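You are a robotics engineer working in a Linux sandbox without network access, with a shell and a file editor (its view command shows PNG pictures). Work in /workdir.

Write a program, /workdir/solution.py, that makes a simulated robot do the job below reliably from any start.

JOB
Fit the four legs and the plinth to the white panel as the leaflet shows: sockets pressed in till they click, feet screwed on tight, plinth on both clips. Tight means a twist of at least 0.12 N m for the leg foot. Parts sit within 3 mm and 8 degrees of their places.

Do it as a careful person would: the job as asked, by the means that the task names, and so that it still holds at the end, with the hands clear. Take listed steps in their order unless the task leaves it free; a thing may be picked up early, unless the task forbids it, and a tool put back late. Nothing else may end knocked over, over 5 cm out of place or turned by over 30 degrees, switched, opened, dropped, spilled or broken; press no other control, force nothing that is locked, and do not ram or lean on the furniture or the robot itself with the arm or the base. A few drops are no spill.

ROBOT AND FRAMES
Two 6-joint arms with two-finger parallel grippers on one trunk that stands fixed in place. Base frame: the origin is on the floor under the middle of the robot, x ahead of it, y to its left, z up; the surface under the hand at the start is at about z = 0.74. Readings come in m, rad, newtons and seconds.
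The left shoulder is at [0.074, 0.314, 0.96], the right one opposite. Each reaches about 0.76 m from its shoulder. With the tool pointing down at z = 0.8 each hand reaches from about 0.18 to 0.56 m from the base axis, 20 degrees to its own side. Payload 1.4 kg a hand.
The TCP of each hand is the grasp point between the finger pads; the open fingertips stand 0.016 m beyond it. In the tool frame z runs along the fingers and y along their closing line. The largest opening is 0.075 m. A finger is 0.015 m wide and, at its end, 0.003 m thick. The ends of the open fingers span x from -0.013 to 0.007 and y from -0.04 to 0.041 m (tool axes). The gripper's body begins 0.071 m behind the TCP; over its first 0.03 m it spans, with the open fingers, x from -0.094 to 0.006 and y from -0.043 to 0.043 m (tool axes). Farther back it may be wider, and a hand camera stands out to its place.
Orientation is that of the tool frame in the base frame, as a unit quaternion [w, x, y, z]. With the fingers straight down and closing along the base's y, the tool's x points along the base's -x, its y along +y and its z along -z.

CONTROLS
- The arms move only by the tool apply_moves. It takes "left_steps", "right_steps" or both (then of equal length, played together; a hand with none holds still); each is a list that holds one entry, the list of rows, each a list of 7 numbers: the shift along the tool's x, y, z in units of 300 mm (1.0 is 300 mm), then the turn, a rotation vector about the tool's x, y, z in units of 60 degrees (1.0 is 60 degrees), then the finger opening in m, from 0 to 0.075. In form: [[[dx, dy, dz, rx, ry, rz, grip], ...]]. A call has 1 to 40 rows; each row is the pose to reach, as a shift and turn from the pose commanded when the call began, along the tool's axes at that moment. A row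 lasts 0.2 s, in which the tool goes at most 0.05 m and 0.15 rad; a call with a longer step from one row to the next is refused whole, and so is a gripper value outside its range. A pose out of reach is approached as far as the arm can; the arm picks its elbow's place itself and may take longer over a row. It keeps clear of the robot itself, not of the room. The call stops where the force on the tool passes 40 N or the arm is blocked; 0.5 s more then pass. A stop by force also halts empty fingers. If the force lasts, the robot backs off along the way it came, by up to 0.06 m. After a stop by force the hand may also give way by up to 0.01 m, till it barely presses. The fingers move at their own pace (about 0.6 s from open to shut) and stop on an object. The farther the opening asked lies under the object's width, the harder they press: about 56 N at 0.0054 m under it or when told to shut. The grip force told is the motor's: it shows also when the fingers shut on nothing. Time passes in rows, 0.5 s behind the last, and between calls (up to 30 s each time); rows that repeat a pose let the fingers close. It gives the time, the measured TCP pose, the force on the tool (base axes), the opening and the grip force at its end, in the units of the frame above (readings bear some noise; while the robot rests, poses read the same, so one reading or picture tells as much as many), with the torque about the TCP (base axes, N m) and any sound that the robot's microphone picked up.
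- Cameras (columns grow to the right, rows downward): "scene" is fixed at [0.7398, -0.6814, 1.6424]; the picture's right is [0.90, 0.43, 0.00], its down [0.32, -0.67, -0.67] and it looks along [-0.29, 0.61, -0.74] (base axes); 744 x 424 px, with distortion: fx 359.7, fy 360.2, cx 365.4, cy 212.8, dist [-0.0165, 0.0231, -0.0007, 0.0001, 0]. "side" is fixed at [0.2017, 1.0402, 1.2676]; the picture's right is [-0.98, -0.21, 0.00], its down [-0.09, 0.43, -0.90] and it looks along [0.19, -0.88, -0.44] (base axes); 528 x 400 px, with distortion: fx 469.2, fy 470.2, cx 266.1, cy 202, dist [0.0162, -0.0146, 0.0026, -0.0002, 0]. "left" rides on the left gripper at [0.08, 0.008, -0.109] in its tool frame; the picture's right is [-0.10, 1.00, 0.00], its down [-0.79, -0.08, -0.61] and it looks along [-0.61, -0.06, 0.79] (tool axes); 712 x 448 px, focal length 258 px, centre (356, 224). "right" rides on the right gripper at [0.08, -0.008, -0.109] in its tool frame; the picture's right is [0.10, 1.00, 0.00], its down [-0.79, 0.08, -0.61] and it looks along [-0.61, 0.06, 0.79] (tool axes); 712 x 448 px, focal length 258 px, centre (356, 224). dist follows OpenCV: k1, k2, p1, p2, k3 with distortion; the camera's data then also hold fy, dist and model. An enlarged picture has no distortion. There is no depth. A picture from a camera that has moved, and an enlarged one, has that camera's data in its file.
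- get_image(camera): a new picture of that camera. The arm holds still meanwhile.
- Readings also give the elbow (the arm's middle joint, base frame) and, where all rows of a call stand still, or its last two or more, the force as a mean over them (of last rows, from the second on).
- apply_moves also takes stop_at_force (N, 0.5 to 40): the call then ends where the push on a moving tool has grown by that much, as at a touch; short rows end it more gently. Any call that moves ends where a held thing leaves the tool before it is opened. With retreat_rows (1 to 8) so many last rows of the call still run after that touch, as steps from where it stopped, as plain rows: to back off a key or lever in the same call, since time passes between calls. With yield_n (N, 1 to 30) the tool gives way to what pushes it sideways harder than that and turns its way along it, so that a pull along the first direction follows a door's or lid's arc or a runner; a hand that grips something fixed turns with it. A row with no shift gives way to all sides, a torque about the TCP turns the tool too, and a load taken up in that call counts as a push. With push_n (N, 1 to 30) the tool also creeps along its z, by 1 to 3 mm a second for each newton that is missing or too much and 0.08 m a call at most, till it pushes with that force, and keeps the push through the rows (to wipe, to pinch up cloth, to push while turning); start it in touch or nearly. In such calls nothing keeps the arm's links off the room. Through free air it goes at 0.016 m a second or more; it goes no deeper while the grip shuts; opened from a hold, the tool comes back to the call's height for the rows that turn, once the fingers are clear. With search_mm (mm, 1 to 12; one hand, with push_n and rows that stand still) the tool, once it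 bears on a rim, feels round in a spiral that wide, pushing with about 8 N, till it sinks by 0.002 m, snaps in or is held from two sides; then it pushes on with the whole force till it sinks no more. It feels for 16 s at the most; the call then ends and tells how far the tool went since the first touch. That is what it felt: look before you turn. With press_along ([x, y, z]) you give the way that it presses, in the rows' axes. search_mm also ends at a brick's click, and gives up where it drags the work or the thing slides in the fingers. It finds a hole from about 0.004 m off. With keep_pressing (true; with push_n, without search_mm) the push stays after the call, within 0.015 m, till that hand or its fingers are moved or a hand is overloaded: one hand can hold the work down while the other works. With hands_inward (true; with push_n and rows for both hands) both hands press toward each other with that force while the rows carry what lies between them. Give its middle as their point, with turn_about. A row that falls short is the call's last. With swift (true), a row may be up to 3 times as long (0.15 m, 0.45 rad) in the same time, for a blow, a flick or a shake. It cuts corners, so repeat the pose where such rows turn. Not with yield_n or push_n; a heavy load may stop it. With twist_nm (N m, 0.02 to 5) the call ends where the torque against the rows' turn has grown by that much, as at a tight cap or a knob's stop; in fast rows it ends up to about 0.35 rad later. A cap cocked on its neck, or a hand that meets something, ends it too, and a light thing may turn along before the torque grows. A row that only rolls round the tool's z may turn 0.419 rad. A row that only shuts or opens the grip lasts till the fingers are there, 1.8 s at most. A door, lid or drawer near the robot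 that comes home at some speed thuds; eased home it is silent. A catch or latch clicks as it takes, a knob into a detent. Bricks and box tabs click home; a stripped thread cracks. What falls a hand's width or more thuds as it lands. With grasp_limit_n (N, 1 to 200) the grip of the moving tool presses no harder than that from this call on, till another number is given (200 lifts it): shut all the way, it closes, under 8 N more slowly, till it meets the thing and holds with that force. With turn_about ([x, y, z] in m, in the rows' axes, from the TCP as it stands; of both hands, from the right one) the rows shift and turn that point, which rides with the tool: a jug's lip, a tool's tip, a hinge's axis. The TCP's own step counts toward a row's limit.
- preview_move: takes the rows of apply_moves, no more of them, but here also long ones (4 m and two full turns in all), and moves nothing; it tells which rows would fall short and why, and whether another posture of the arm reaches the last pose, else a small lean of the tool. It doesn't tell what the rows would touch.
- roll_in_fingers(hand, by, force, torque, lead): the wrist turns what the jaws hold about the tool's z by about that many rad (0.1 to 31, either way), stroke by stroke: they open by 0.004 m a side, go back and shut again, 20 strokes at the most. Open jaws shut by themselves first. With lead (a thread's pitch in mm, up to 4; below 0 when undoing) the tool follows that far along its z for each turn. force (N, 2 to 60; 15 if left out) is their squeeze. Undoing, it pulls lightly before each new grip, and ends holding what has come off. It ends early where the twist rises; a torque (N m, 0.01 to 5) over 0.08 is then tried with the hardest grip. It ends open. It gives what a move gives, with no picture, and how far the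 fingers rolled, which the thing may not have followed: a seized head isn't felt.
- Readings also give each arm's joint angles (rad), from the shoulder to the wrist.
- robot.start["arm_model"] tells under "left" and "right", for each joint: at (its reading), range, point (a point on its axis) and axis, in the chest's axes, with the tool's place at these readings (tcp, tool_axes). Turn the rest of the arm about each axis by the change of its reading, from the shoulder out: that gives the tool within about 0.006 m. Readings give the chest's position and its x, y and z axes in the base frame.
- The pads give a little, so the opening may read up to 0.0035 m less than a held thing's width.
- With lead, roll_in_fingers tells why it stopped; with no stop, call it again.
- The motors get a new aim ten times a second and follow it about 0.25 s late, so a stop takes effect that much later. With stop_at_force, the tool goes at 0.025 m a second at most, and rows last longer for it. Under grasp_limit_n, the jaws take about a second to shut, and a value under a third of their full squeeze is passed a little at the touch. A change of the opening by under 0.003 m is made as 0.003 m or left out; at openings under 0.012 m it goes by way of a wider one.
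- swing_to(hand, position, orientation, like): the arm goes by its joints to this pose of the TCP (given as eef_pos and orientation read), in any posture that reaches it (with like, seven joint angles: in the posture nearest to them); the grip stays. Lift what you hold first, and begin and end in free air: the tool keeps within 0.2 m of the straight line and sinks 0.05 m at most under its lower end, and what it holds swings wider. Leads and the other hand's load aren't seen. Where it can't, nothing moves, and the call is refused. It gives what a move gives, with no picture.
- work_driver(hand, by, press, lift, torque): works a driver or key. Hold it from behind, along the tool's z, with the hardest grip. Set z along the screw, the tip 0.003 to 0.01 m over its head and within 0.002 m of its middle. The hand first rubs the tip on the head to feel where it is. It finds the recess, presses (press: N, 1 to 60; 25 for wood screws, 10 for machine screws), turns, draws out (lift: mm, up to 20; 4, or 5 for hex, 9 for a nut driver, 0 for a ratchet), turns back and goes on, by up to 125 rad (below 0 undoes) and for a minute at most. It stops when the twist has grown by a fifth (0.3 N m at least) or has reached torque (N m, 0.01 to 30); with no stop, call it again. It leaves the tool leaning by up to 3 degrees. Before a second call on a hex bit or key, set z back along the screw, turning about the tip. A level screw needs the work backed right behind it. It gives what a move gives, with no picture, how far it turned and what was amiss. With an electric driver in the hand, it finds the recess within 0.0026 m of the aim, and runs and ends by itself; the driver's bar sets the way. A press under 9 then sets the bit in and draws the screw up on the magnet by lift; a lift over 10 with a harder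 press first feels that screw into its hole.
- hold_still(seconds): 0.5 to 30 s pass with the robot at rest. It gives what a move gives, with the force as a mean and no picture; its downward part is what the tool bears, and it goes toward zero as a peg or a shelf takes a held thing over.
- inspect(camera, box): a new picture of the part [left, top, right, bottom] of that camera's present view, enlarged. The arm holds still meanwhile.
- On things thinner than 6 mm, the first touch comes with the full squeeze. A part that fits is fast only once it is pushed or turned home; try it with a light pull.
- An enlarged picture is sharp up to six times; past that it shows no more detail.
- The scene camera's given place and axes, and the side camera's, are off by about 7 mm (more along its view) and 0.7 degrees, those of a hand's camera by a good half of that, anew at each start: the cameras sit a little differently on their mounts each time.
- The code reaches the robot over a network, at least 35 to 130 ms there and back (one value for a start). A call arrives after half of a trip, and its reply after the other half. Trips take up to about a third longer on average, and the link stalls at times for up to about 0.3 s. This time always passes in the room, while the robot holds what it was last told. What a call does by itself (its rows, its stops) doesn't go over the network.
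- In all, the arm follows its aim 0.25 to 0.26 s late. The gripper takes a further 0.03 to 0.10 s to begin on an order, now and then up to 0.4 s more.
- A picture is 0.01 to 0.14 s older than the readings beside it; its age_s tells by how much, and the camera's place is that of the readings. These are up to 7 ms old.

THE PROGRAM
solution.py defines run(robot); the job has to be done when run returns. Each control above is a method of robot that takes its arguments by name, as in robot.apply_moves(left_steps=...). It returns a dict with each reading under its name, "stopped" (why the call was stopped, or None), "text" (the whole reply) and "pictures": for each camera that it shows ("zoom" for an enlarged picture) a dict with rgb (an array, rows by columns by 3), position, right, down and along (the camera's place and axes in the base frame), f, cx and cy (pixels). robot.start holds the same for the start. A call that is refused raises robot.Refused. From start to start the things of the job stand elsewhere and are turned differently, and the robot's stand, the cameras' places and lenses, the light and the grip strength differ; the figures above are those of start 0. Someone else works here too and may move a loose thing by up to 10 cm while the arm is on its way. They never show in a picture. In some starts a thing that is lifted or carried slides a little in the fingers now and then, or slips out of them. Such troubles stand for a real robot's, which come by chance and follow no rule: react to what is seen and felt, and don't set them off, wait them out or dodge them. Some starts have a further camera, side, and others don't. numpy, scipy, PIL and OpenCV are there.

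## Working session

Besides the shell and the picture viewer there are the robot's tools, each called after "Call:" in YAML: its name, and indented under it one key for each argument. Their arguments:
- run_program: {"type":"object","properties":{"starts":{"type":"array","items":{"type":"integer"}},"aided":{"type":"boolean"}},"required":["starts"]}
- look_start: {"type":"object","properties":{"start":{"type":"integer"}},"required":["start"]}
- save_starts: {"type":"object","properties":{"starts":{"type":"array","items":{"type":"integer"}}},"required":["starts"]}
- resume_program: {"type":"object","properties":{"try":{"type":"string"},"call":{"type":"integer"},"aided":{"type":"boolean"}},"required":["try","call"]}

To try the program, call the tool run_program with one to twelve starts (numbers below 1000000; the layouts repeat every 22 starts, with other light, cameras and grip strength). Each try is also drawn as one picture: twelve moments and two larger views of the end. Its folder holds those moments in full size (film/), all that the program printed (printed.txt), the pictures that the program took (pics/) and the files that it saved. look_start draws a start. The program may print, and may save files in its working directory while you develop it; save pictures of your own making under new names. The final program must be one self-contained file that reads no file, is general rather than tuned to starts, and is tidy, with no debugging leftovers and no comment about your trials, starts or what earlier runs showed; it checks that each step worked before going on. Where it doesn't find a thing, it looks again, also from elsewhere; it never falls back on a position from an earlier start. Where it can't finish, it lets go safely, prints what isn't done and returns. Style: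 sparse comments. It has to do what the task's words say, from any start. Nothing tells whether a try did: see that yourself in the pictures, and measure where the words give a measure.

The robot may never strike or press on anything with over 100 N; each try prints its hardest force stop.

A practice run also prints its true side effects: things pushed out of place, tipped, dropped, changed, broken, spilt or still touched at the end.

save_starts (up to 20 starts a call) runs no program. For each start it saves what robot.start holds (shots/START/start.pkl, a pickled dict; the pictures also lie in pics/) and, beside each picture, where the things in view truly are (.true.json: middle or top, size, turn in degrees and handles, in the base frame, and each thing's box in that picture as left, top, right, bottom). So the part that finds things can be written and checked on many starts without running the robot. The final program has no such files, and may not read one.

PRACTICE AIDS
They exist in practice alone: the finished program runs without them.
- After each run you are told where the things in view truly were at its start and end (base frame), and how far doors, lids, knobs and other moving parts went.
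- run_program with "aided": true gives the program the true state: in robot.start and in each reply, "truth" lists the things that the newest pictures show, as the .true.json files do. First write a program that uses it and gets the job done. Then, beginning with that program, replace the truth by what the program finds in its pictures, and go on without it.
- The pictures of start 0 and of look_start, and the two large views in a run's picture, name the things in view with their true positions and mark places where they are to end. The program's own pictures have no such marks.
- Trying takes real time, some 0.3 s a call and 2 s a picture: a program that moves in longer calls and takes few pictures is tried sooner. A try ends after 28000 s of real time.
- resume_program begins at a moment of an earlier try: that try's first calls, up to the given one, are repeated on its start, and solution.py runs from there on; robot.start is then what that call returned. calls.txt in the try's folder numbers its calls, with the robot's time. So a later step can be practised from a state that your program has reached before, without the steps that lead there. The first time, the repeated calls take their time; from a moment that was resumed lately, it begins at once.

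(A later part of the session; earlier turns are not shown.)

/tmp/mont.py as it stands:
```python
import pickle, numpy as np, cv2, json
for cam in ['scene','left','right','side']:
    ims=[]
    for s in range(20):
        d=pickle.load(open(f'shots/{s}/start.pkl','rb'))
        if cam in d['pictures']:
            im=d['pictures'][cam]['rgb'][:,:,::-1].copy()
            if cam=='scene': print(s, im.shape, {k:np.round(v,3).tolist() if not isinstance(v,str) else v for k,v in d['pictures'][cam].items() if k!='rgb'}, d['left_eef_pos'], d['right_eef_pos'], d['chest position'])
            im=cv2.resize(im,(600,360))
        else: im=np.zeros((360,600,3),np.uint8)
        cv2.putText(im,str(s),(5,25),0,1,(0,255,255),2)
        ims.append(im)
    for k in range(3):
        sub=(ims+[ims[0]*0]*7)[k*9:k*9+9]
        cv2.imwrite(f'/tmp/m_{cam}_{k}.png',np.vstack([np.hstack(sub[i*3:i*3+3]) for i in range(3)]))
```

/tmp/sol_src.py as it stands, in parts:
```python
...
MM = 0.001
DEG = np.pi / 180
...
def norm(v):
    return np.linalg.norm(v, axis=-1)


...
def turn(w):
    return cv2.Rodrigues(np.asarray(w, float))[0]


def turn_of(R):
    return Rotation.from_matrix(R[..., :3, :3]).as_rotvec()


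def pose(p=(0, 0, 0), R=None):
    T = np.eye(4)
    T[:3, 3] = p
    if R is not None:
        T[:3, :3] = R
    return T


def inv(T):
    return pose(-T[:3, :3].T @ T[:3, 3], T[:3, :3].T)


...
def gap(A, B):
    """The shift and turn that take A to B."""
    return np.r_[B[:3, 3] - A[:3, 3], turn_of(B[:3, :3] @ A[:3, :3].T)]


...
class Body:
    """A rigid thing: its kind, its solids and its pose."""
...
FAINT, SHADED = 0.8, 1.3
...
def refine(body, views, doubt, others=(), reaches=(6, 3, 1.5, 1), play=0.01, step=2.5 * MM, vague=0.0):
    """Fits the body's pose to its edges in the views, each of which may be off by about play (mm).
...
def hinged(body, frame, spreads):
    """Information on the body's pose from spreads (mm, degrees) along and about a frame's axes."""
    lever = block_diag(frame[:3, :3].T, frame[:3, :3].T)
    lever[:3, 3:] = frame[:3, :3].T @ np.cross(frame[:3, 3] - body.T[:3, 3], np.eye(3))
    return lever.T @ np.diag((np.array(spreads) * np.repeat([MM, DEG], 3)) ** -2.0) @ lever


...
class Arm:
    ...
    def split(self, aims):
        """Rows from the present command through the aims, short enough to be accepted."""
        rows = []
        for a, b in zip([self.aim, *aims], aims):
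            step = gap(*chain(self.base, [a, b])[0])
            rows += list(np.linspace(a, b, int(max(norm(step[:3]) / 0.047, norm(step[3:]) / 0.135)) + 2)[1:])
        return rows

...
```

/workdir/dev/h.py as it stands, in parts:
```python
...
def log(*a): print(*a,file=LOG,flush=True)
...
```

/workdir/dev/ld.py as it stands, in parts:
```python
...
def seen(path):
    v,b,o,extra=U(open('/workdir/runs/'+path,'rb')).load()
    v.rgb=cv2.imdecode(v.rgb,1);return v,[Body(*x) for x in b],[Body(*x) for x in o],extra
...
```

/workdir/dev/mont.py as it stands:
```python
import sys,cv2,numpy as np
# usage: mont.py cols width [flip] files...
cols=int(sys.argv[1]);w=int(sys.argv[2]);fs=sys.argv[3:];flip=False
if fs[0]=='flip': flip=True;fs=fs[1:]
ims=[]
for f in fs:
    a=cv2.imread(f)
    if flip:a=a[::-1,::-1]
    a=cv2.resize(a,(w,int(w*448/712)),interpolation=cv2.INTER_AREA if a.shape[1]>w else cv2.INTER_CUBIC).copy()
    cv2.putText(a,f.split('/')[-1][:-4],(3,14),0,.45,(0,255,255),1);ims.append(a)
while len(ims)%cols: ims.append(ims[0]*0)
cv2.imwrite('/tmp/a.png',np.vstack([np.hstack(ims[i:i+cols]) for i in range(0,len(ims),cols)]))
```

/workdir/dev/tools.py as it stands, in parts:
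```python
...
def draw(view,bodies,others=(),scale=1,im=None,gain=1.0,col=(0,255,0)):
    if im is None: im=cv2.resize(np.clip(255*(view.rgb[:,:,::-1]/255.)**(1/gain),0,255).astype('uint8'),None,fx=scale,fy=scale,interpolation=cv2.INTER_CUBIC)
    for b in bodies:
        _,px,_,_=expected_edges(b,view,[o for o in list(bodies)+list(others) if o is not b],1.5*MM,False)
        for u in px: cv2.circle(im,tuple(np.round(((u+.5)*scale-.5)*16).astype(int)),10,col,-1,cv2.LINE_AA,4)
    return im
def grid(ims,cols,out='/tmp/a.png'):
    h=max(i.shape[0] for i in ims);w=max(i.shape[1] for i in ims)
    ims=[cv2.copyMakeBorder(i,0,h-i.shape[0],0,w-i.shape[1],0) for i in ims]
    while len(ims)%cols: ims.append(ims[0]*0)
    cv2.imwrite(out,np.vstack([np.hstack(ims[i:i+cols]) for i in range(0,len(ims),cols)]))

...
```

```bash
cd /workdir; dev/L 056_start39 | grep -v "anchor\|correct\|swing_to\|trim\|checkpoint" | awk '/##### fit_socket \(-95/{exit} 1' | cut -c1-200 | grep -v "^stock\|^leaflet" | head -190
```

```text
##### fit_socket (65, -100) t72 t128
plan socket value 3.49 left [0.4939 0.4961 0.7626] lean 1 tilt 25 None
relook socket 0.81 176 [  1.4  -1.4  -1.6   0.8 -16.9   0.4]
  [v001]
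grasp miss [-0.5 -0.1 -0.2 -0.2 -1.7 -2.2] open 0.075
  width 0.0418 0.043000000000000003
hold 0.89/197 0.89/197 [-2.3 -1.   0.1  3.3  6.9 -7.5]
  [v002]
hold 0.82/161 0.90/182 [-2.8  1.2  0.2 24.1 50.8  0.4]
  [v003]
seat panel 1.00 150 [-0.5  1.5 -0.3  1.1  2.3 -2.1]
  [v004]
seat panel 1.00 105 [ 2.8 -0.9  0.3  0.9  0.8  1.9]
  [v005]
  poke [-2.   0.6 -0.5]
  drag [-1.7  0.6 -2. ] [-2.2  1.1  7.2]
  drag [-1.   0.7 -3.3] [-0.8  0.8  6.4]
  drag [-0.6  0.7 -3.2] [ 1.7 -1.3  4. ]
  drag [-0.4  0.7 -3.7] [ 0.6 -0.1  6.7]
  press 4 [-1.   0.2  7.3] [-6.1  3.7  4.8]
  press 9 [-1.3  0.1  5.3] [ 0.8 -0.6 11.8]
  press 14 [-1.6  0.3  3.4] [ 2.3 -2.4 16.9]
  press 18 [-3.5  1.1  1.1] [-3.2  1.9 19.8]
  press 21 [-5.2  2.2 -1.5] [-5.7  2.3 23.8]
  press 24 [-6.6  2.6 -5.4] [ 0.8 -0.3 28.5]
  #147 t181 apply_moves  stopped in row 3 (left hand): the arm was blocked; the commanded pose is now the measured one
  press 26 [-1.  -0.7  6.8] [-7.1  4.8  4.7]
relook socket 0.47 104 [-3.   4.  -0.1 -2.  -1.7 -0. ]
  [v006]
grasp miss [ 1.5  0.7  2.1  0.6 -0.8 -7.3] open 0.075
  width 0.0536 0.043000000000000003
!!!!! the fingers missed the socket
panel 0.99 1015 [-2.8 -1.3  0.3  1.3  2.7 -0.6]
##### fit_socket (65, -100) t248 t284
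relook socket 0.38 83 [ 1.9 -1.6  0.1 -0.   0.2 -0. ]
  [v008]
grasp miss [-0.7 -0.3  0.3  3.1  1.4 -1.7] open 0.075
  width 0.0544 0.043000000000000003
!!!!! the fingers missed the socket
panel 0.98 965 [ 0.4 -0.1  0.1  0.8 -0.2 -0. ]
##### fit_socket (65, -100) t352 t386
relook socket 0.41 89 [ 1.   3.4  0.3 -1.2  0.2 -0. ]
  [v010]
grasp miss [ 0.8 -0.3  1.5 -1.  -2.4  0.3] open 0.075
  width 0.052 0.043000000000000003
!!!!! the fingers missed the socket
panel 0.99 1023 [-0.7  0.7  0.   2.4 -0.1  0.5]
##### fit_socket (65, -100) t458 t495
relook socket 0.35 76 [-0.4 -4.3  3.5 -0.8 -1.   0. ]
  [v012]
grasp miss [-0.1 -0.7  1.5  0.2 -0.7  4.3] open 0.075
  width 0.0421 0.043000000000000003
  press 4 [-1.3 -1.3  0.5] [-9.2  6.9  4.9]
  press 9 [-1.6 -2.1 -1.3] [ 8.3 -5.1 11.2]
  press 14 [-2.5 -1.2 -5. ] [-5.3  4.  16.1]
  press 18 [-3.1 -0.8 -8. ] [ 2.  -2.  20.2]
  press 21 [-4.4  0.1 -9.9] [-0.5  0.2 23.2]
  press 24 [ -4.5   0.2 -11.6] [ 1.2 -1.3 27.3]
  #408 t527 apply_moves  stopped in row 3 (left hand): the arm was blocked; the commanded pose is now the measured one
  press 26 [-0.9 -1.  -2.3] [-5.3  2.5  1.7]
  pull [ 1.1463 -0.5174  3.9396]
relook socket 0.62 134 [-1.4  1.   3.1 -0.9 -6.1 -0. ]
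  [v013]
##### fit_socket (65, 100) t535 t495
plan socket value 3.88 left [0.4636 0.3071 0.7678] lean 1 tilt 10 None
relook socket 0.77 165 [-0.7  0.1  0.7 -0.7 -9.9  0. ]
  [v014]
grasp miss [-1.2 -0.5 -2.8 -4.5  5.6 -1.4] open 0.075
  width 0.0418 0.043000000000000003
hold 0.52/66 0.86/154 [ 4.9 -0.4 -2.9  0.2 70.8 -1. ]
  [v015]
hold 0.79/160 0.84/172 [ 0.3 -0.3 -1.6  6.5 13.6 -3.7]
  [v016]
seat panel 0.99 169 [ 0.2 -0.6  0.1 -0.1  1.2 -2.9]
  [v017]
seat panel 0.99 120 [ 0.1  0.2  0.1 -0.7  1.6  1.4]
  [v018]
  poke [ 0.1  0.1 -5.4]
  press 4 [-1.6  0.4  1.5] [-8.4  0.7  4.3]
  press 9 [-1.9  0.5 -0.7] [-0.3  0.8 11.3]
  press 14 [-2.4  0.6 -2. ] [-5.1  0.8 15.8]
  press 18 [-2.3  0.9 -3.5] [ 1.6  0.6 20.8]
  press 21 [-4.5  1.4 -5.4] [-0.8 -0.7 23.7]
  press 24 [-5.3  1.6 -7. ] [-0.5  0.4 26.7]
  press 26 [-5.9  1.7 -9.6] [ 3.9 -0.1 29. ]
  press 28 [ -7.9   1.8 -12.5] [-4.6  0.  30.7]
  #443 t567 apply_moves  stopped in row 3 (left hand): the arm was blocked; the commanded pose is now the measured one
  press 30 [-1.2  0.4  0.6] [-3.2 -0.2  5.1]
relook socket 0.38 79 [ 4.  -3.5 -0.  -0.4 -2.1 -0. ]
  [v019]
grasp miss [-0.7  0.2  0.1 -1.6  1.5 -2.4] open 0.075
  width 0.049 0.043000000000000003
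!!!!! the fingers missed the socket
panel 0.90 855 [-0.1 -0.2  0.6 -1.9  1.6 -1.1]
##### fit_socket (65, 100) t627 t664
relook socket 0.49 101 [ 1.  -0.8  1.4 -0.4  0.9  0. ]
  [v021]
grasp miss [-0.5 -0.4 -0.2 -0.5  2.3 -0.3] open 0.075
  width 0.0412 0.043000000000000003
  press 4 [-0.3  0.1 -1. ] [6.5 0.1 7.1]
  press 9 [-0.4 -0.2 -2.4] [ 3.8  1.5 13.4]
  press 14 [-0.4  0.2 -4.5] [ 0.3  0.5 16.8]
  #538 t690 apply_moves  heard: snap
  press 18 [-0.5  0.5 -8.3] [ 0.2  0.2 19.8]
relook socket 0.62 129 [-0.9  0.3  0.5 -6.9 -7.3 -0.1]
  [v022]
```

```bash
cd /workdir; python3 - <<'E'
import re,glob
for f in sorted(glob.glob('runs/0[45]*/log.txt')):
    t=open(f).read()
    out=[]
    for blk in t.split('##### ')[1:]:
        if not blk.startswith('fit_socket'): continue
        s=blk.split('\n')[0].split(' t')[0][11:].replace(' ','')
        m=re.search(r'plan socket value \S+ (\w+).*tilt (\d+) None',blk)
        s+=(m[1][0]+m[2]) if m else 're'
        ev=[];flag=''
        for l in blk.split('\n'):
            if 'heard: snap' in l: flag+='S'
            if 'blocked' in l: flag+='B'
            elif 'stopped in' in l: flag+='F'
            p=re.match(r'  press (\d+) ',l)
            if p and flag: ev.append(p[1]+flag);flag=''
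        out.append(s+':'+','.join(ev))
    if out: print(f.split('/')[1],' '.join(out))
E
```

```text
045_start11 (65,-100)l30: (65,-100)re: (65,-100)re: (65,-100)re: (65,-100)re: (65,-100)re: (65,-100)re:
045_start2 (65,-100)r20:18S (65,100)l10:18S (-95,-100)l10:18S (-95,100)l0:30S
045_start5 (65,-100)r35:22S (65,100)l15:18S (-95,-100)l15:18S (-95,100)l10:18S
045_start8 (65,-100)r25:22S (65,100)l20:4F,18S (-95,-100)l30:18S (-95,100)l10:22S
052_start11 (65,-100)l30:18SB (65,100)l10:14S (-95,-100)l0:18S (-95,100)l10:21S
052_start5 (65,-100)r35:18S (65,100)l15:18S (-95,-100)l15:14S (-95,100)l0:18S
052_start7 (65,-100)l25:18S (65,100)l10:18S (-95,-100)l0:18S (-95,100)l0:14S
054_start11 (65,-100)l30:18S (65,100)l10:18S (-95,-100)l0:18S (-95,100)l10:21S
054_start13 (65,-100)l20:14S (65,100)l0:21S (-95,-100)l0:18S (-95,100)l40:18S
054_start5 (65,-100)r35:18B (65,-100)re:21S (65,100)l15:18S (-95,-100)l15:18S (-95,100)l0:14S
055_start15 (65,-100)r20:18S (65,100)l15:18S (-95,-100)l30:21S (-95,100)l10:14S
055_start16 (65,-100)l30:14S (65,100)l10: (65,100)l10:21S (-95,-100)l10:18S (-95,100)l10:18S
055_start18 (65,-100)l40:14B,21S (65,100)l15:18S (-95,-100)l15:18S (-95,100)l20:36SF
055_start4 (65,-100)l40:18B,18S (65,100)l10:24S (-95,-100)l15:18S (-95,100)r45: (-95,100)l40:18S
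056_start12 (65,-100)l25:26SB (65,100)l0:18S (-95,-100)l0:21S (-95,100)l0:18S
056_start23 (65,-100)r25:18S (65,100)l20: (65,100)l20:18S (-95,-100)l25:18S (-95,100)l30:21S
056_start25 (65,-100)l25:18S (65,100)l10:18S (-95,-100)l0:18S (-95,100)l10:18S
056_start31 (65,-100)r25:30S (65,100)l30:14S (-95,-100)r30:18S (-95,100)l0:18S
056_start36 (65,-100)r30:18S (65,100)l10: (65,100)l0:14S (-95,-100)l20:21S (-95,100)r40: (-95,100)l40:18S
056_start39 (65,-100)l25:26B (65,-100)re: (65,-100)re: (65,-100)re:26B (65,100)l10:30B (65,100)re:18S (-95,-100)l0:21S (-95,100)l10:21S
```

```bash
cd /workdir; ls runs/056_start39/film; grep -n "heard" runs/056_start39/log.txt | head -20; python3 - <<'E'
import re,glob
import numpy as np
for f in sorted(glob.glob('runs/05[2-6]*/log.txt')):
    t=open(f).read()
    for blk in t.split('##### ')[1:]:
        if not blk.startswith('fit_socket'): continue
        s=blk.split('\n')[0].split(' t')[0][11:].replace(' ','')
        m=re.search(r'plan socket value \S+ (\w+).*tilt (\d+) None',blk)
        s+=(m[1][0]+m[2]) if m else 're'
        last=blk.split('plan socket')[-1]
        h=[np.array(x.split(),float) for x in re.findall(r'hold \S+ \S+ \[(.*?)\]',last)]
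        pr=[(int(a),np.array(b.split(),float)) for a,b in re.findall(r'  press (\d+) \[(.*?)\]',blk)]
        e=re.findall(r'  (?:poke|drag) \[(.*?)\]',blk)
        if pr: print(f.split('/')[1][4:],s,'hold',np.sum(h,0)[[2,3,4]].round(0) if h else '','in',e[-1].split()[-1] if e else '',len(e),'z4 %.1f z9 %.1f'%(pr[0][1][2],pr[1][1][2] if len(pr)>1 else 0),'n',pr[-1][0],len(pr),'S' if 'heard: snap' in blk else '-')
E
```

```text
00_0s.png
01_76s.png
02_169s.png
03_405s.png
04_646s.png
05_886s.png
06_1192s.png
07_1635s.png
08_2119s.png
09_2512s.png
10_2822s.png
11_3039s.png
308:  #538 t690 apply_moves  heard: snap
342:  #570 t728 apply_moves  heard: snap
374:  #600 t764 apply_moves  heard: snap
692:  #977 t1293 apply_moves  heard: snap
start11 (65,-100)l30 hold [-3. -2.  9.] in -4. 7 z4 4.4 z9 1.0 n 18 4 S
start11 (65,100)l10 hold [-2.  4. 16.] in -3.5 4 z4 4.9 z9 1.0 n 14 3 S
start11 (-95,-100)l0 hold [ 1.  6. -8.] in -4.9 2 z4 3.8 z9 2.6 n 18 4 S
start11 (-95,100)l10 hold [-0. -4.  1.] in -3.8 3 z4 5.2 z9 3.1 n 21 5 S
start5 (65,-100)r35 hold [-2. -2. -0.] in -3.6 7 z4 4.9 z9 3.0 n 18 4 S
start5 (65,100)l15 hold [1. 0. 2.] in -3.6 5 z4 5.4 z9 2.6 n 18 4 S
start5 (-95,-100)l15 hold [-1. -3.  8.] in -4.4 5 z4 4.4 z9 2.6 n 14 3 S
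start5 (-95,100)l0 hold [1. 0. 6.] in -3.6 2 z4 5.6 z9 2.9 n 18 4 S
start7 (65,-100)l25 hold [-2. -7.  8.] in -3.8 7 z4 4.9 z9 2.3 n 18 4 S
start7 (65,100)l10 hold [-0. -9. -5.] in -4.1 2 z4 4.6 z9 3.2 n 18 4 S
start7 (-95,-100)l0 hold [ 2.  6. -0.] in -3.6 5 z4 5.1 z9 3.5 n 18 4 S
start7 (-95,100)l0 hold [-4.  7.  0.] in -4.1 2 z4 4.4 z9 2.2 n 14 3 S
start11 (65,-100)l30 hold [-2.  0.  8.] in -4.1 2 z4 3.9 z9 1.7 n 18 4 S
start11 (65,100)l10 hold [ 2.  3. -0.] in -5.6 2 z4 2.9 z9 0.9 n 18 4 S
start11 (-95,-100)l0 hold [ 2.  1. -1.] in -4.9 3 z4 4.6 z9 1.7 n 18 4 S
start11 (-95,100)l10 hold [ 3. -0. -3.] in -4.1 2 z4 4.8 z9 2.1 n 21 5 S
start13 (65,-100)l20 hold [-0. -3.  2.] in -6.5 2 z4 1.3 z9 -0.7 n 14 3 S
start13 (65,100)l0 hold [ 3.  3. -5.] in -4.5 2 z4 4.7 z9 1.9 n 21 5 S
start13 (-95,-100)l0 hold [-1. 11.  5.] in -3.8 3 z4 5.2 z9 2.2 n 18 4 S
start13 (-95,100)l40 hold [-2. 68.  1.] in -3.7 27 z4 5.2 z9 2.7 n 18 4 S
start5 (65,-100)r35 hold [-4.  4.  8.] in -3.9 9 z4 6.1 z9 4.3 n 18 4 -
start5 (65,-100)re hold  in  0 z4 4.9 z9 4.0 n 21 5 S
start5 (65,100)l15 hold [-1. -2.  2.] in -5. 5 z4 4.5 z9 1.7 n 18 4 S
start5 (-95,-100)l15 hold [0. 8. 2.] in -5.1 6 z4 4.5 z9 1.5 n 18 4 S
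start5 (-95,100)l0 hold [ 1.  3. 26.] in -4.8 2 z4 3.7 z9 2.2 n 14 3 S
start15 (65,-100)r20 hold [-1. -7.  4.] in -4.9 9 z4 4.1 z9 2.0 n 18 4 S
start15 (65,100)l15 hold [ 2. -2. -4.] in -4.5 2 z4 4.8 z9 1.1 n 18 4 S
start15 (-95,-100)l30 hold [ 1. -3.  1.] in -4.5 7 z4 5.4 z9 2.5 n 21 5 S
start15 (-95,100)l10 hold [ 3.  3. -3.] in -3.7 5 z4 5.1 z9 2.7 n 14 3 S
start16 (65,-100)l30 hold [-2. -7.  6.] in -4.4 2 z4 3.9 z9 1.1 n 14 3 S
start16 (65,100)l10 hold [ 1. -3. -4.] in -5.1 3 z4 4.4 z9 2.3 n 21 5 S
start16 (-95,-100)l10 hold [-0.  0.  3.] in -5.3 5 z4 3.7 z9 2.2 n 18 4 S
start16 (-95,100)l10 hold [ 1. -3. -9.] in -3.9 2 z4 5.7 z9 3.4 n 18 4 S
start18 (65,-100)l40 hold [-1.  4. -2.] in -4.2 2 z4 3.8 z9 0.1 n 21 8 S
start18 (65,100)l15 hold [ 0. -2.  9.] in -5.9 2 z4 3.0 z9 1.3 n 18 4 S
start18 (-95,-100)l15 hold [1. 2. 2.] in -5.9 2 z4 3.1 z9 1.2 n 18 4 S
start18 (-95,100)l20 hold [ 3. 21. 88.] in -3.9 34 z4 5.7 z9 2.5 n 36 11 S
start4 (65,-100)l40 hold [ 0. -0.  0.] in -5.2 2 z4 3.1 z9 -0.5 n 18 8 S
start4 (65,100)l10 hold [ 0.  8. 11.] in -4.6 5 z4 4.2 z9 1.4 n 24 6 S
start4 (-95,-100)l15 hold [-3. 28. 28.] in -6.4 2 z4 2.7 z9 0.5 n 18 4 S
start4 (-95,100)l40 hold [ 0. -6. 27.] in -4.3 2 z4 4.8 z9 1.2 n 18 4 S
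start12 (65,-100)l25 hold [ 1. -8. 20.] in -5.8 6 z4 4.1 z9 0.7 n 26 7 S
start12 (65,100)l0 hold [  1. -15.   6.] in -5.3 2 z4 3.6 z9 0.9 n 18 4 S
start12 (-95,-100)l0 hold [ 1. 12.  2.] in -5.9 2 z4 2.8 z9 0.5 n 21 5 S
start12 (-95,100)l0 hold [ 2. -1.  1.] in -4.1 2 z4 4.8 z9 2.3 n 18 4 S
start23 (65,-100)r25 hold [-2. -3. 11.] in -5.3 2 z4 3.9 z9 3.4 n 18 4 S
start23 (65,100)l20 hold [0. 2. 5.] in -5.9 3 z4 3.1 z9 0.4 n 18 4 S
start23 (-95,-100)l25 hold [ 1.  2. -1.] in -4.7 6 z4 4.3 z9 1.5 n 18 4 S
start23 (-95,100)l30 hold [ 2.  8. -8.] in -3.7 2 z4 5.0 z9 2.0 n 21 5 S
start25 (65,-100)l25 hold [ 0.  8. 14.] in -4. 5 z4 5.0 z9 1.8 n 18 4 S
start25 (65,100)l10 hold [  2. -15.  -3.] in -5. 2 z4 3.6 z9 1.6 n 18 4 S
start25 (-95,-100)l0 hold [ 2. -5.  2.] in -4.8 2 z4 3.9 z9 1.5 n 18 4 S
start25 (-95,100)l10 hold [ 2. -5. -3.] in -4.2 3 z4 4.7 z9 2.6 n 18 4 S
start31 (65,-100)r25 hold [-2. -5.  6.] in -5.8 9 z4 4.8 z9 2.4 n 30 9 S
start31 (65,100)l30 hold [-1. -0.  8.] in -4.6 12 z4 3.3 z9 1.2 n 14 3 S
start31 (-95,-100)r30 hold [-4. -1. 11.] in -4.5 2 z4 3.4 z9 2.7 n 18 4 S
start31 (-95,100)l0 hold [ 2. -7. -4.] in -3.7 6 z4 5.6 z9 3.2 n 18 4 S
start36 (65,-100)r30 hold [-4. -3.  3.] in -3.7 9 z4 3.9 z9 2.0 n 18 4 S
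start36 (65,100)l0 hold [ 1.  6. 12.] in -4.7 4 z4 3.8 z9 1.5 n 14 3 S
start36 (-95,-100)l20 hold [ 1. 20.  5.] in -4.5 3 z4 4.1 z9 2.3 n 21 5 S
start36 (-95,100)l40 hold [   1. -152.  142.] in -3.7 2 z4 5.0 z9 1.1 n 18 4 S
start39 (65,-100)l25 hold [ 0. 27. 58.] in -3.7 5 z4 7.3 z9 5.3 n 26 7 -
start39 (65,-100)re hold  in  0 z4 0.5 z9 -1.3 n 26 7 -
start39 (65,100)l10 hold [-4.  7. 84.] in -5.4 1 z4 1.5 z9 -0.7 n 30 9 -
start39 (65,100)re hold  in  0 z4 -1.0 z9 -2.4 n 18 4 S
start39 (-95,-100)l0 hold [ 1.  1. 10.] in -3.7 2 z4 4.0 z9 0.7 n 21 5 S
start39 (-95,100)l10 hold [ 1.  4. -1.] in -3.8 4 z4 5.2 z9 3.2 n 21 5 S
```

```bash
cd /workdir/runs/056_start39; python3 /workdir/dev/mont.py 3 660 v002_hold.jpg v003_hold.jpg v005_seat.jpg v015_hold.jpg v016_hold.jpg v018_seat.jpg v006_relook.jpg v013_relook.jpg v019_relook.jpg
```

```text
(no output)
```

View /tmp/a.png

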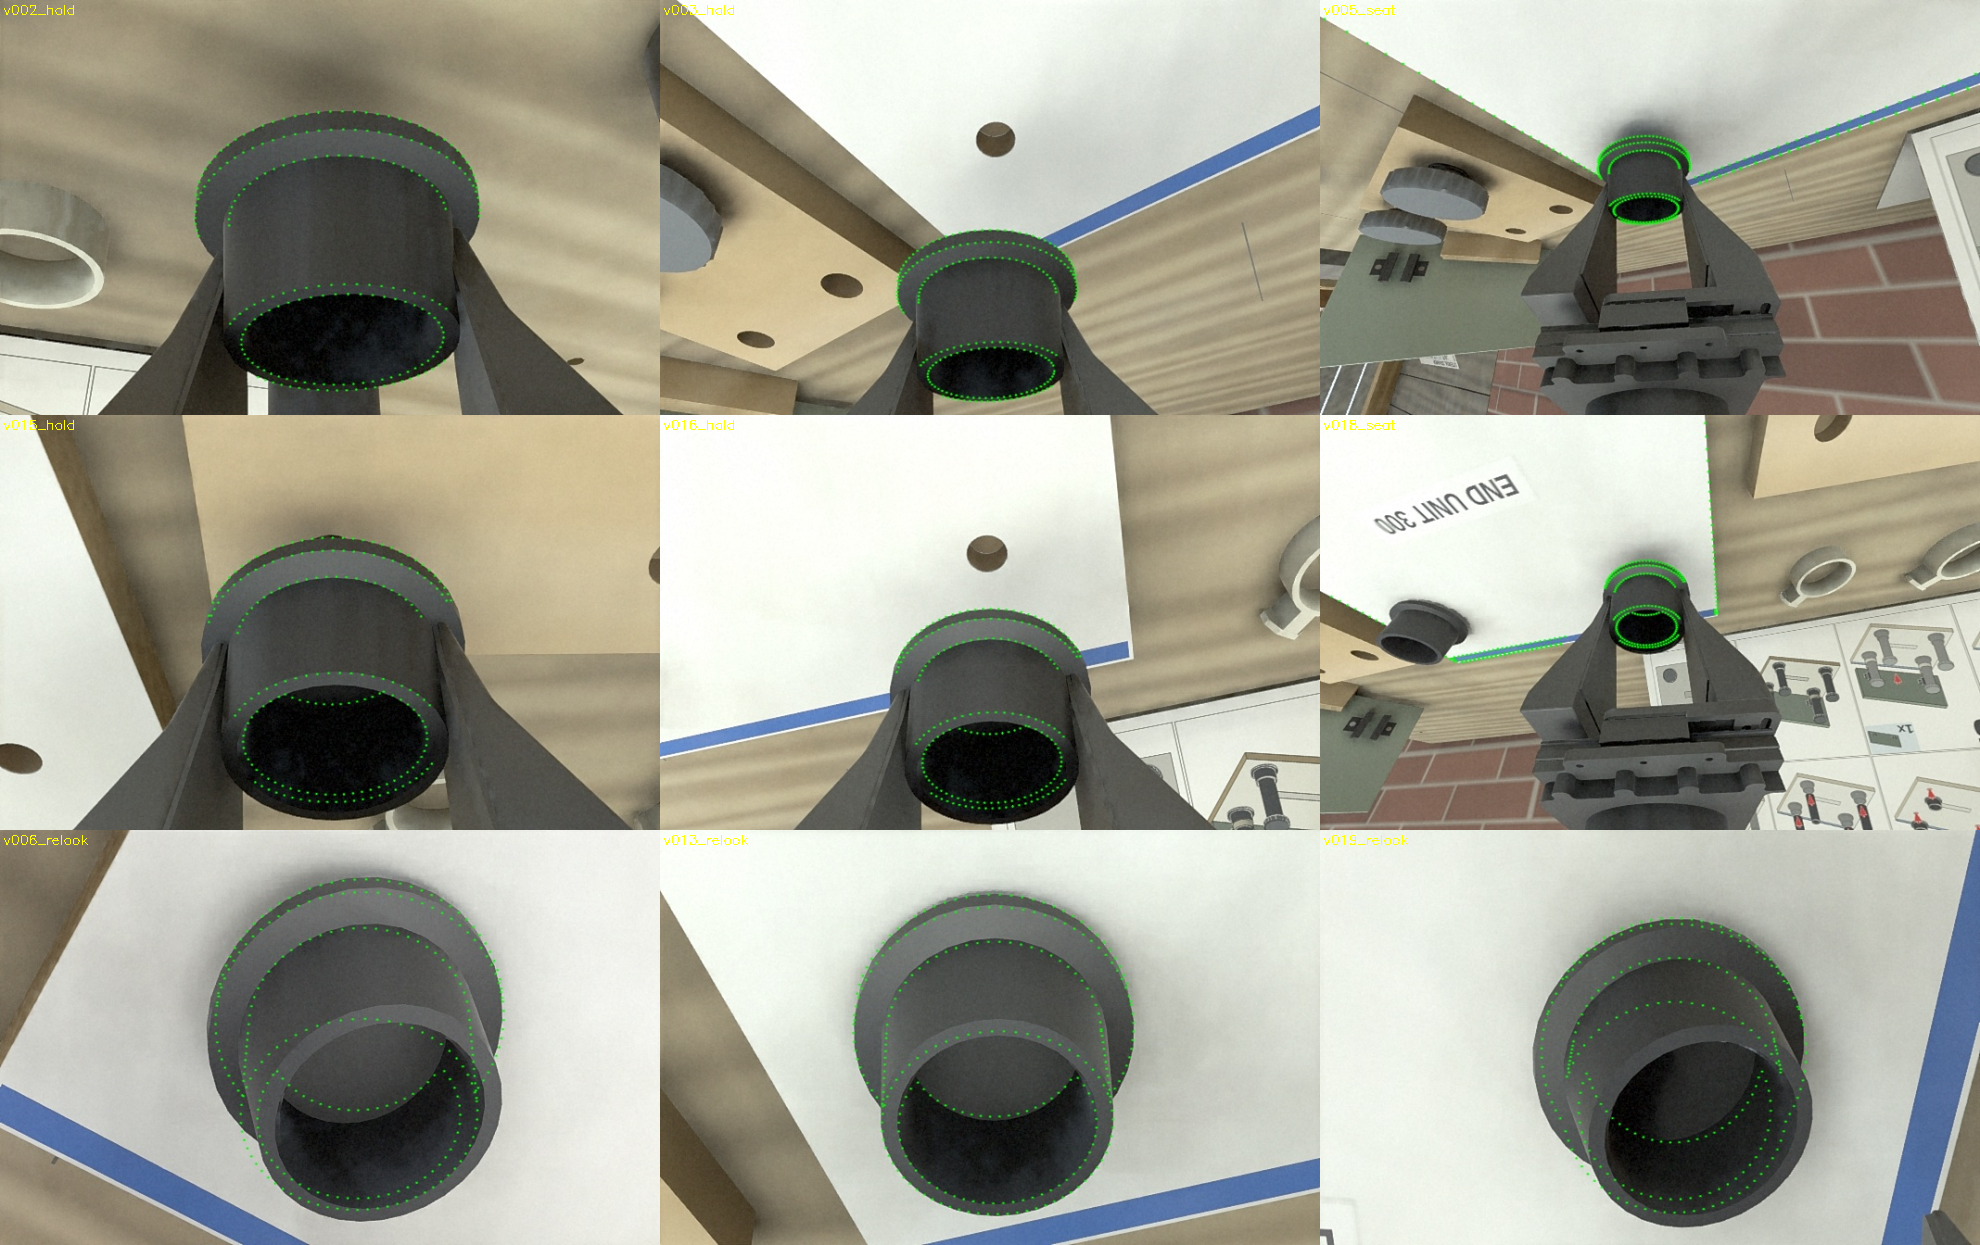

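```bash
cd /workdir/dev; cat p3_vision.py; cat t_hold2.py; cat tools.py | head -40
```

```text
# ---------------------------------------------------------------- pictures and model fitting

class View:
    """A picture, its camera's pose, and the bodies of the robot that hide a part of it."""

    def __init__(self, picture, T, hidden=()):
        self.rgb, self.T, self.hidden = np.asarray(picture["rgb"]), T, list(hidden)
        self.f, self.centre = picture["f"], np.array([picture["cx"], picture["cy"]]) - PIXEL_ORIGIN
        self.size = np.array(self.rgb.shape[1::-1])

    @property
    def eye(self):
        return self.T[:3, 3]

    def covered(self, bodies):
        """The pixels in which the bodies lie."""
        mask = np.zeros(self.rgb.shape[:2], np.uint8)
        for body in bodies:
            for solid in body.solids:
                pixels, depth = self.project(apply(body.T, solid.skin(10 * MM)))
                if (depth > 0.01).sum() > 2:
                    cv2.fillConvexPoly(mask, cv2.convexHull(np.int32(8 * pixels[depth > 0.01])), 1, shift=3)
        return mask

    def uncovered(self, bodies=()):
        return 1 - cv2.dilate(self.covered(self.hidden + list(bodies)), np.ones((5, 5), np.uint8))

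    def from_above(self, image, grid):
        """The image's values on a level grid of points; zero where the picture doesn't show them."""
        corner = np.array([grid[0, 1] - grid[0, 0], grid[1, 0] - grid[0, 0], grid[0, 0] - self.eye])
        lens = np.array([[self.f, 0, self.centre[0]], [0, self.f, self.centre[1]], [0, 0, 1]])
        values = cv2.warpPerspective(image, lens @ (corner @ self.T[:3, :3]).T, grid.shape[1::-1],
                                     flags=cv2.INTER_NEAREST | cv2.WARP_INVERSE_MAP)
        x, y, z = grid[:, :1, 0] - self.eye[0], grid[:1, :, 1] - self.eye[1], grid[0, 0, 2] - self.eye[2]
        ahead = x * self.T[0, 2] + y * self.T[1, 2] + z * self.T[2, 2]
        values[(ahead < 0.03) | (x * x + y * y + z * z > 0.65 ** 2)] = 0
        return values

    def project(self, points):
        p = (np.asarray(points) - self.eye) @ self.T[:3, :3]
        return self.centre + self.f * p[..., :2] / np.maximum(p[..., 2:], 1e-3), p[..., 2]

    def rays(self, pixels):
        return unit(np.c_[(pixels - self.centre) / self.f, np.ones(len(pixels))]) @ self.T[:3, :3].T

    def inside(self, pixels, border=1):
        return ((pixels >= border) & (pixels < self.size - 1 - border)).all(-1)

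    def shows(self, points, others=()):
        """Which points lie in the picture with nothing in front of them."""
        pixels, depth = self.project(points)
        front = trace(self.eye, unit(points - self.eye), self.hidden + list(others))[0]
        return self.inside(pixels) & (depth > 0.02) & (front > norm(points - self.eye))


PIXEL_ORIGIN = 0.5
# Colour steps that may show either way round: for a part in the open, and for one in the shade of the hand.
FAINT, SHADED = 0.8, 1.3


def trace(eye, rays, bodies):
    """For each ray the distance to the first body, that body's number and its expected colour."""
    depth, owner, colour = np.full(len(rays), np.inf), np.full(len(rays), -1), np.tile(WOOD, (len(rays), 1))
    for k, body in enumerate(bodies):
        to = body.middle - eye
        near = np.flatnonzero((to @ to - np.maximum(rays @ to, 0) ** 2) < body.radius ** 2 * 1.1)
        if not len(near):
            continue
        R = body.T[:3, :3]
        o, d = (eye - body.T[:3, 3]) @ R, rays[near] @ R
        for solid in body.solids:
            t, normal, light = solid.hit(o, d)
            first = t < depth[near]
            if first.any():
                up = np.clip(normal[first] @ R[2], -0.2, 1)[:, None]
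                i = near[first]
                depth[i], owner[i] = t[first], k
                colour[i] = (solid.side + up * (solid.colour - solid.side)) * light[first, None]
    return depth, owner, colour


def expected_edges(body, view, others, step, outline, vague=0.0):
    """The body's edge points that should show: places, pixels, normals and colour steps across them.

    Steps smaller than vague are not trusted: they are given as zero, which stands for any step.
    """
    local_eye = apply(inv(body.T), view.eye)
    points, tangents = (np.vstack(v) for v in zip(*(s.edges(local_eye, step) for s in body.solids)))
    points, tangents = apply(body.T, points), tangents @ body.T[:3, :3].T
    pixels, depth = view.project(points)
    keep = view.inside(pixels, 4) & (depth > 0.03)
    points, tangents, pixels, depth = points[keep], tangents[keep], pixels[keep], depth[keep]
    normals = unit(view.project(points + 1e-5 * tangents)[0] - pixels)[:, ::-1] * [1, -1]
    aside = normals * (0.12 * MM * view.f / depth)[:, None]
    bodies = [body] + list(others) + view.hidden
    far, owner, colour = trace(view.eye, view.rays(np.vstack([pixels - aside, pixels + aside])), bodies)
    far, owner, colour = far.reshape(2, -1), owner.reshape(2, -1), colour.reshape(2, -1, 3)
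    behind = far - norm(points - view.eye)
    change = np.log(colour[1] + 10) - np.log(colour[0] + 10)
    faint = (norm(change) < vague) & ((norm(change) > 0.3) | (behind.max(0) > 0.008))
    change[faint] = 0
    keep = (owner == 0).any(0) & (behind > -MM).any(0) & (owner <= len(others)).all(0)
    keep = np.flatnonzero(keep & (faint | (norm(change) > (0.8 if outline else 0.3))))
    cell = 0.5 * step * view.f / norm(body.middle - view.eye)
    keep = keep[np.unique(np.floor(pixels[keep] / cell) @ [1, 1e4], return_index=True)[1]]
    return points[keep], pixels[keep], normals[keep], change[keep]


def find_edges(view, pixels, normals, change, reach):
    """How far along its normal each expected edge lies in the picture, and how plain it is there."""
    pitch = max(0.5, reach / 20)
    s = np.arange(-int(reach / pitch) - 5, int(reach / pitch) + 6) * pitch
    along = normals[:, ::-1] * [1, -1]
    profile = 0
    for side in (-1.0, 0.0, 1.0):
        at = ((pixels + side * along)[:, None] + s[:, None] * normals[:, None]).astype(np.float32)
        profile = profile + cv2.remap(view.rgb, at, None, cv2.INTER_LINEAR, borderMode=cv2.BORDER_REPLICATE) / 3.0
    level, faint = np.log(profile + 10), ~change.any(1, keepdims=True)
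    steps = level[:, 6:] - level[:, :-6]
    rise = np.where(faint, norm(steps), (steps * unit(change)[:, None]).sum(2)) / np.where(faint, 0.7, norm(change)[:, None])
    peak = (rise[:, 1:-1] >= rise[:, :-2]) & (rise[:, 1:-1] >= rise[:, 2:])
    merit = np.minimum(rise[:, 1:-1], 0.5) * peak * (1 - 0.5 * (s[4:-4] / s[-4]) ** 2)
    best, rows = merit.argmax(1), np.arange(len(pixels))
    level = (profile * unit(np.where(faint, steps[rows, best + 1], change))[:, None]).sum(2)
    slope = (level[:, 2:] - level[:, :-2])[rows[:, None], best[:, None] + np.arange(7)]
    weight = np.maximum(slope - 0.5 * slope.max(1, keepdims=True), 0) + 1e-9
    offset = s[best + 4] + (weight * np.arange(-3, 4)).sum(1) / weight.sum(1) * pitch
    return offset, merit[rows, best]


def refine(body, views, doubt, others=(), reaches=(6, 3, 1.5, 1), play=0.01, step=2.5 * MM, vague=0.0):
    """Fits the body's pose to its edges in the views, each of which may be off by about play (mm).

    doubt is the spread of the pose that the body has now (mm and degrees, world axes) or its 6 x 6 information.
    Returns the share of the expected edges that were found in place, their number and the fit's information.
    """
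    prior, views, n = body.T.copy(), [copy.copy(view) for view in views], 2 * len(views)
    if np.ndim(doubt) == 1:
        doubt = np.diag((np.array(doubt) * np.repeat([MM, DEG], 3)) ** -2.0)
    doubt = block_diag(doubt, np.eye(n) / (play * MM) ** 2)
    found, count, information, slid = 0.0, 0, np.zeros((6, 6)), np.zeros(n)
    sizes = [view.f / norm(body.middle - view.eye) for view in views]
    for reach in reaches:
        rows = []
        for k, view in enumerate(views):
            points, pixels, normals, change = expected_edges(body, view, others, step, reach > 4, vague)
            if len(points):
                p = (points - view.eye) @ view.T[:3, :3]
                scale = view.f / p[:, 2]
                miss, merit = find_edges(view, pixels, normals, change, max(2.0, reach * MM * np.median(scale)))
                across = np.c_[normals, -(normals * p[:, :2]).sum(1) / p[:, 2]] * scale[:, None] @ view.T[:3, :3].T
                J = np.c_[across, np.cross(points - body.T[:3, 3], across), normals * sizes[k] @ np.eye(2, n, 2 * k)]
                rows.append((J, miss, merit > 0.1, scale, (norm(change) > 0.8) | ~change.any(1)))
        if not rows:
            continue
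        J, miss, plain, scale, strong = (np.concatenate(v) for v in zip(*rows))
        noise = 0.3 + 0.12 * MM * scale
        d, pull = np.zeros(6 + n), doubt @ np.r_[gap(body.T, prior), -slid]
        for soft in (1.0, 0.7, 0.45, 0.3, 0.2, 0.2):
            width = np.maximum(noise * 1.5, soft * reach * MM * scale)
            weight = plain / (1 + ((miss - J @ d) / width) ** 2) ** 2 / (noise + width / 3) ** 2 / 4
            information = J.T @ (J * weight[:, None])
            d = np.linalg.solve(information + doubt, J.T @ (weight * miss) + pull)
        body.T, slid = nudged(body.T, d[:3], d[3:6]), slid + d[6:]
        for view, size, shift in zip(views, sizes, d[6:].reshape(-1, 2)):
            view.centre = view.centre + size * shift
        agree = plain & (abs(miss - J @ d) < 2.2 * noise)
        count, weight = int(agree.sum()), np.where(strong, 1, 0.15)
        found = agree @ weight / weight.sum()
    return found, count, information[:6, :6]


def hinged(body, frame, spreads):
    """Information on the body's pose from spreads (mm, degrees) along and about a frame's axes."""
    lever = block_diag(frame[:3, :3].T, frame[:3, :3].T)
    lever[:3, 3:] = frame[:3, :3].T @ np.cross(frame[:3, 3] - body.T[:3, 3], np.eye(3))
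    return lever.T @ np.diag((np.array(spreads) * np.repeat([MM, DEG], 3)) ** -2.0) @ lever
exec(open('ld.py').read())
src=open('/tmp/sol_src.py').read()
class A: pass
def make(edit):
    g={};s=src
    for a,b in edit: assert s.count(a)==1,a; s=s.replace(a,b)
    exec(compile(s,'x','exec'),g);g['show']=lambda *a,**k:0;return g
variants=[[],[("faint = vague & (norm(change) < 0.8) & (behind.max(0) > 0.008)","faint = vague & ((norm(change) < 0.8) & (behind.max(0) > 0.008) | (norm(change) > 0.3) & (norm(change) < 1.3))")]]
G=[make(v) for v in variants]
files=[f for r in sys.argv[2:] for f in sorted(glob.glob('/workdir/runs/%s*/v*_hold.pkl'%r))]
for f in files:
    v,b,o,(hand,prior)=seen(f[len('/workdir/runs/'):])
    if b[0].kind!=sys.argv[1]: continue
    row=[]
    for g in G:
        class Fake(g['Bench']):
            def __init__(s): pass
            def close_up(s,*a): return v
            def near(s,p): return o
        arm=A();arm.held=part=Body(b[0].kind,prior);arm.T=hand;arm.hold=inv(hand)@prior;arm.width=arm.span=0.04
        out=[];g['log']=lambda *a: out.append(a)
        Fake().check_hold(arm)
        row.append('%s %s'%(out[0][1],((inv(hand)@part.T)[:3,3]*1e3).round(1)))
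    print(f[14:-9],*row,flush=True)
import glob,json,pickle,sys,time
import numpy as np,cv2
src=''.join(open(f).read() for f in sorted(glob.glob('/workdir/dev/p[0-9]*.py')))
exec(compile(src,'sol','exec'))
open('/tmp/sol_src.py','w').write(src)
np.set_printoptions(precision=4,suppress=True,linewidth=170)
def load_view(png):
    j=json.load(open(png[:-4]+'.json'));j['rgb']=np.ascontiguousarray(cv2.imread(png)[:,:,::-1])
    return View(j,pose(j['position'],Rotation.from_matrix(np.array([j['right'],j['down'],j['along']]).T).as_matrix()))
def draw(view,bodies,others=(),scale=1,im=None,gain=1.0,col=(0,255,0)):
    if im is None: im=cv2.resize(np.clip(255*(view.rgb[:,:,::-1]/255.)**(1/gain),0,255).astype('uint8'),None,fx=scale,fy=scale,interpolation=cv2.INTER_CUBIC)
    for b in bodies:
        _,px,_,_=expected_edges(b,view,[o for o in list(bodies)+list(others) if o is not b],1.5*MM,False)
        for u in px: cv2.circle(im,tuple(np.round(((u+.5)*scale-.5)*16).astype(int)),10,col,-1,cv2.LINE_AA,4)
    return im
def grid(ims,cols,out='/tmp/a.png'):
    h=max(i.shape[0] for i in ims);w=max(i.shape[1] for i in ims)
    ims=[cv2.copyMakeBorder(i,0,h-i.shape[0],0,w-i.shape[1],0) for i in ims]
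    while len(ims)%cols: ims.append(ims[0]*0)
    cv2.imwrite(out,np.vstack([np.hstack(ims[i:i+cols]) for i in range(0,len(ims),cols)]))

import os
def load_survey(s,run='017'):
    d=pickle.load(open(f'/workdir/runs/{run}_start{s}/survey.pkl','rb'));V={}
    for side in('left','right'):
        V[side]=[View(v,v['T'],[Body('hand',v['tool'],fingers(.075,1.5)),Body('hand',v['tool'],HOUSING)]) for v in d[side]['views']]
    return d,V
def truth(s):
    th={}
    for f in glob.glob(f'/workdir/shots/{s%22}/pics/*.true.json'):
        for t in json.load(open(f))['things']: th[(t['name'],tuple(t['centre']))]=t
    return list(th.values())
def unpack(p): return View(p,p['T'],[Body('hand',p['hidden'][0],fingers(p['width'],1.5)),Body('hand',p['hidden'][0],HOUSING)])
```

```bash
cd /workdir/dev; cat > t2.py <<'E'
exec(open('ld.py').read())
ims=[]
for f in sys.argv[1:]:
    v,b,o,(hand,prior)=seen(f)
    part=Body(b[0].kind,prior);rng=np.random.default_rng(1);res=[]
    rough, fine = ([6, 2, 6, 2, 10, 3], (8, 5, 3)), ([3, 1, 3, 1.5, 4, 2], (2, 1, 0.6, 0.5))
    t=time.time()
    for i in range(80):
        x,z,a,r=rng.normal(size=4)*[3*MM,3*MM,10*DEG,2*DEG]
        part.T=hand@pose([x,0,z],turn(Y*a+X*r))@inv(hand)@prior
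        for sp,re in (rough,fine): found,count,_=refine(part,[v],hinged(part,hand,sp),o,re,step=1.5*MM,vague=SHADED)
        res.append((found*count,found,count,part.T))
    print(f,time.time()-t)
    res.sort(key=lambda r:-r[0]);shown=[]
    for s,found,count,T in res:
        if all(norm(gap(T,U)*np.repeat([1,.04],3))>.001 for U in shown):
            shown.append(T);d=inv(hand)@T@inv(prior)@hand
            print('  %.0f %.2f %d'%(s,found,count),(d[:3,3]*1e3).round(1),(turn_of(d)/DEG).round(1),sum(norm(gap(T,r[3])*np.repeat([1,.04],3))<.001 for r in res))
            if len(shown)<=2:
                ims.append(draw(v,[Body(part.kind,T)],o,gain=1.6))
            if len(shown)>4: break
grid(ims,2)
E
python3 t2.py 056_start39/v002_hold.pkl 056_start39/v003_hold.pkl 056_start39/v015_hold.pkl  056_start39/v016_hold.pkl
```

```text
056_start39/v002_hold.pkl 2.8617894649505615
  227 0.92 248 [ 2.1  0.  -1.1] [-0.7  0.3 -0.4] 32
  225 0.92 244 [ 2.1  0.2 -1.1] [0.2 0.3 1.2] 34
  220 0.91 243 [ 2.1 -0.1 -1.1] [-1.3  0.3 -1.9] 15
  216 0.90 241 [ 2.1  0.3 -1.1] [0.9 0.3 2.8] 5
  211 0.89 237 [ 2.1  0.4 -1.1] [1.7 0.3 4.4] 1
056_start39/v003_hold.pkl 2.980639934539795
  223 0.91 246 [ 1.  -0.1 -0.7] [1.1 3.2 1.6] 19
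  222 0.91 245 [ 1.  -0.2 -0.7] [-0.8  3.2 -2.1] 17
  218 0.90 242 [ 1.  -0.2 -0.7] [-0.1  3.2 -0.6] 40
  213 0.89 240 [ 1.  -0.1 -0.7] [2.3 3.2 4.1] 1
  185 0.83 224 [ 0.6 -0.3  0.6] [0.7 4.5 0.9] 1
056_start39/v015_hold.pkl 3.1710171699523926
  201 0.88 229 [-6.9 -0.4  4.3] [-0.4  4.1 -0.5] 7
  193 0.86 224 [-3.3  0.1 -3.4] [ 0.1 -0.3  0.7] 17
  192 0.85 224 [-7.7 -0.4  6. ] [-0.6  5.2  1.1] 5
  190 0.86 222 [-5.8 -0.1  1.9] [0.1 2.7 1.2] 4
  189 0.85 223 [-7.4 -0.5  5.4] [-0.8  4.9 -1.2] 4
056_start39/v016_hold.pkl 3.1678264141082764
  174 0.82 213 [ 0.2 -0.6  0.4] [-0.6  0.1 -1.1] 2
  173 0.82 212 [-0.8 -0.4  2.2] [0.1 1.2 0.4] 1
  172 0.81 212 [-0.1 -0.3  1. ] [-0.2  0.4  0.4] 6
  171 0.81 210 [ 3.9 -0.1 -6.4] [-0.3 -4.3 -0.8] 10
  166 0.80 208 [ 1.7 -0.3 -2.3] [-0.1 -1.6 -0.4] 5
```

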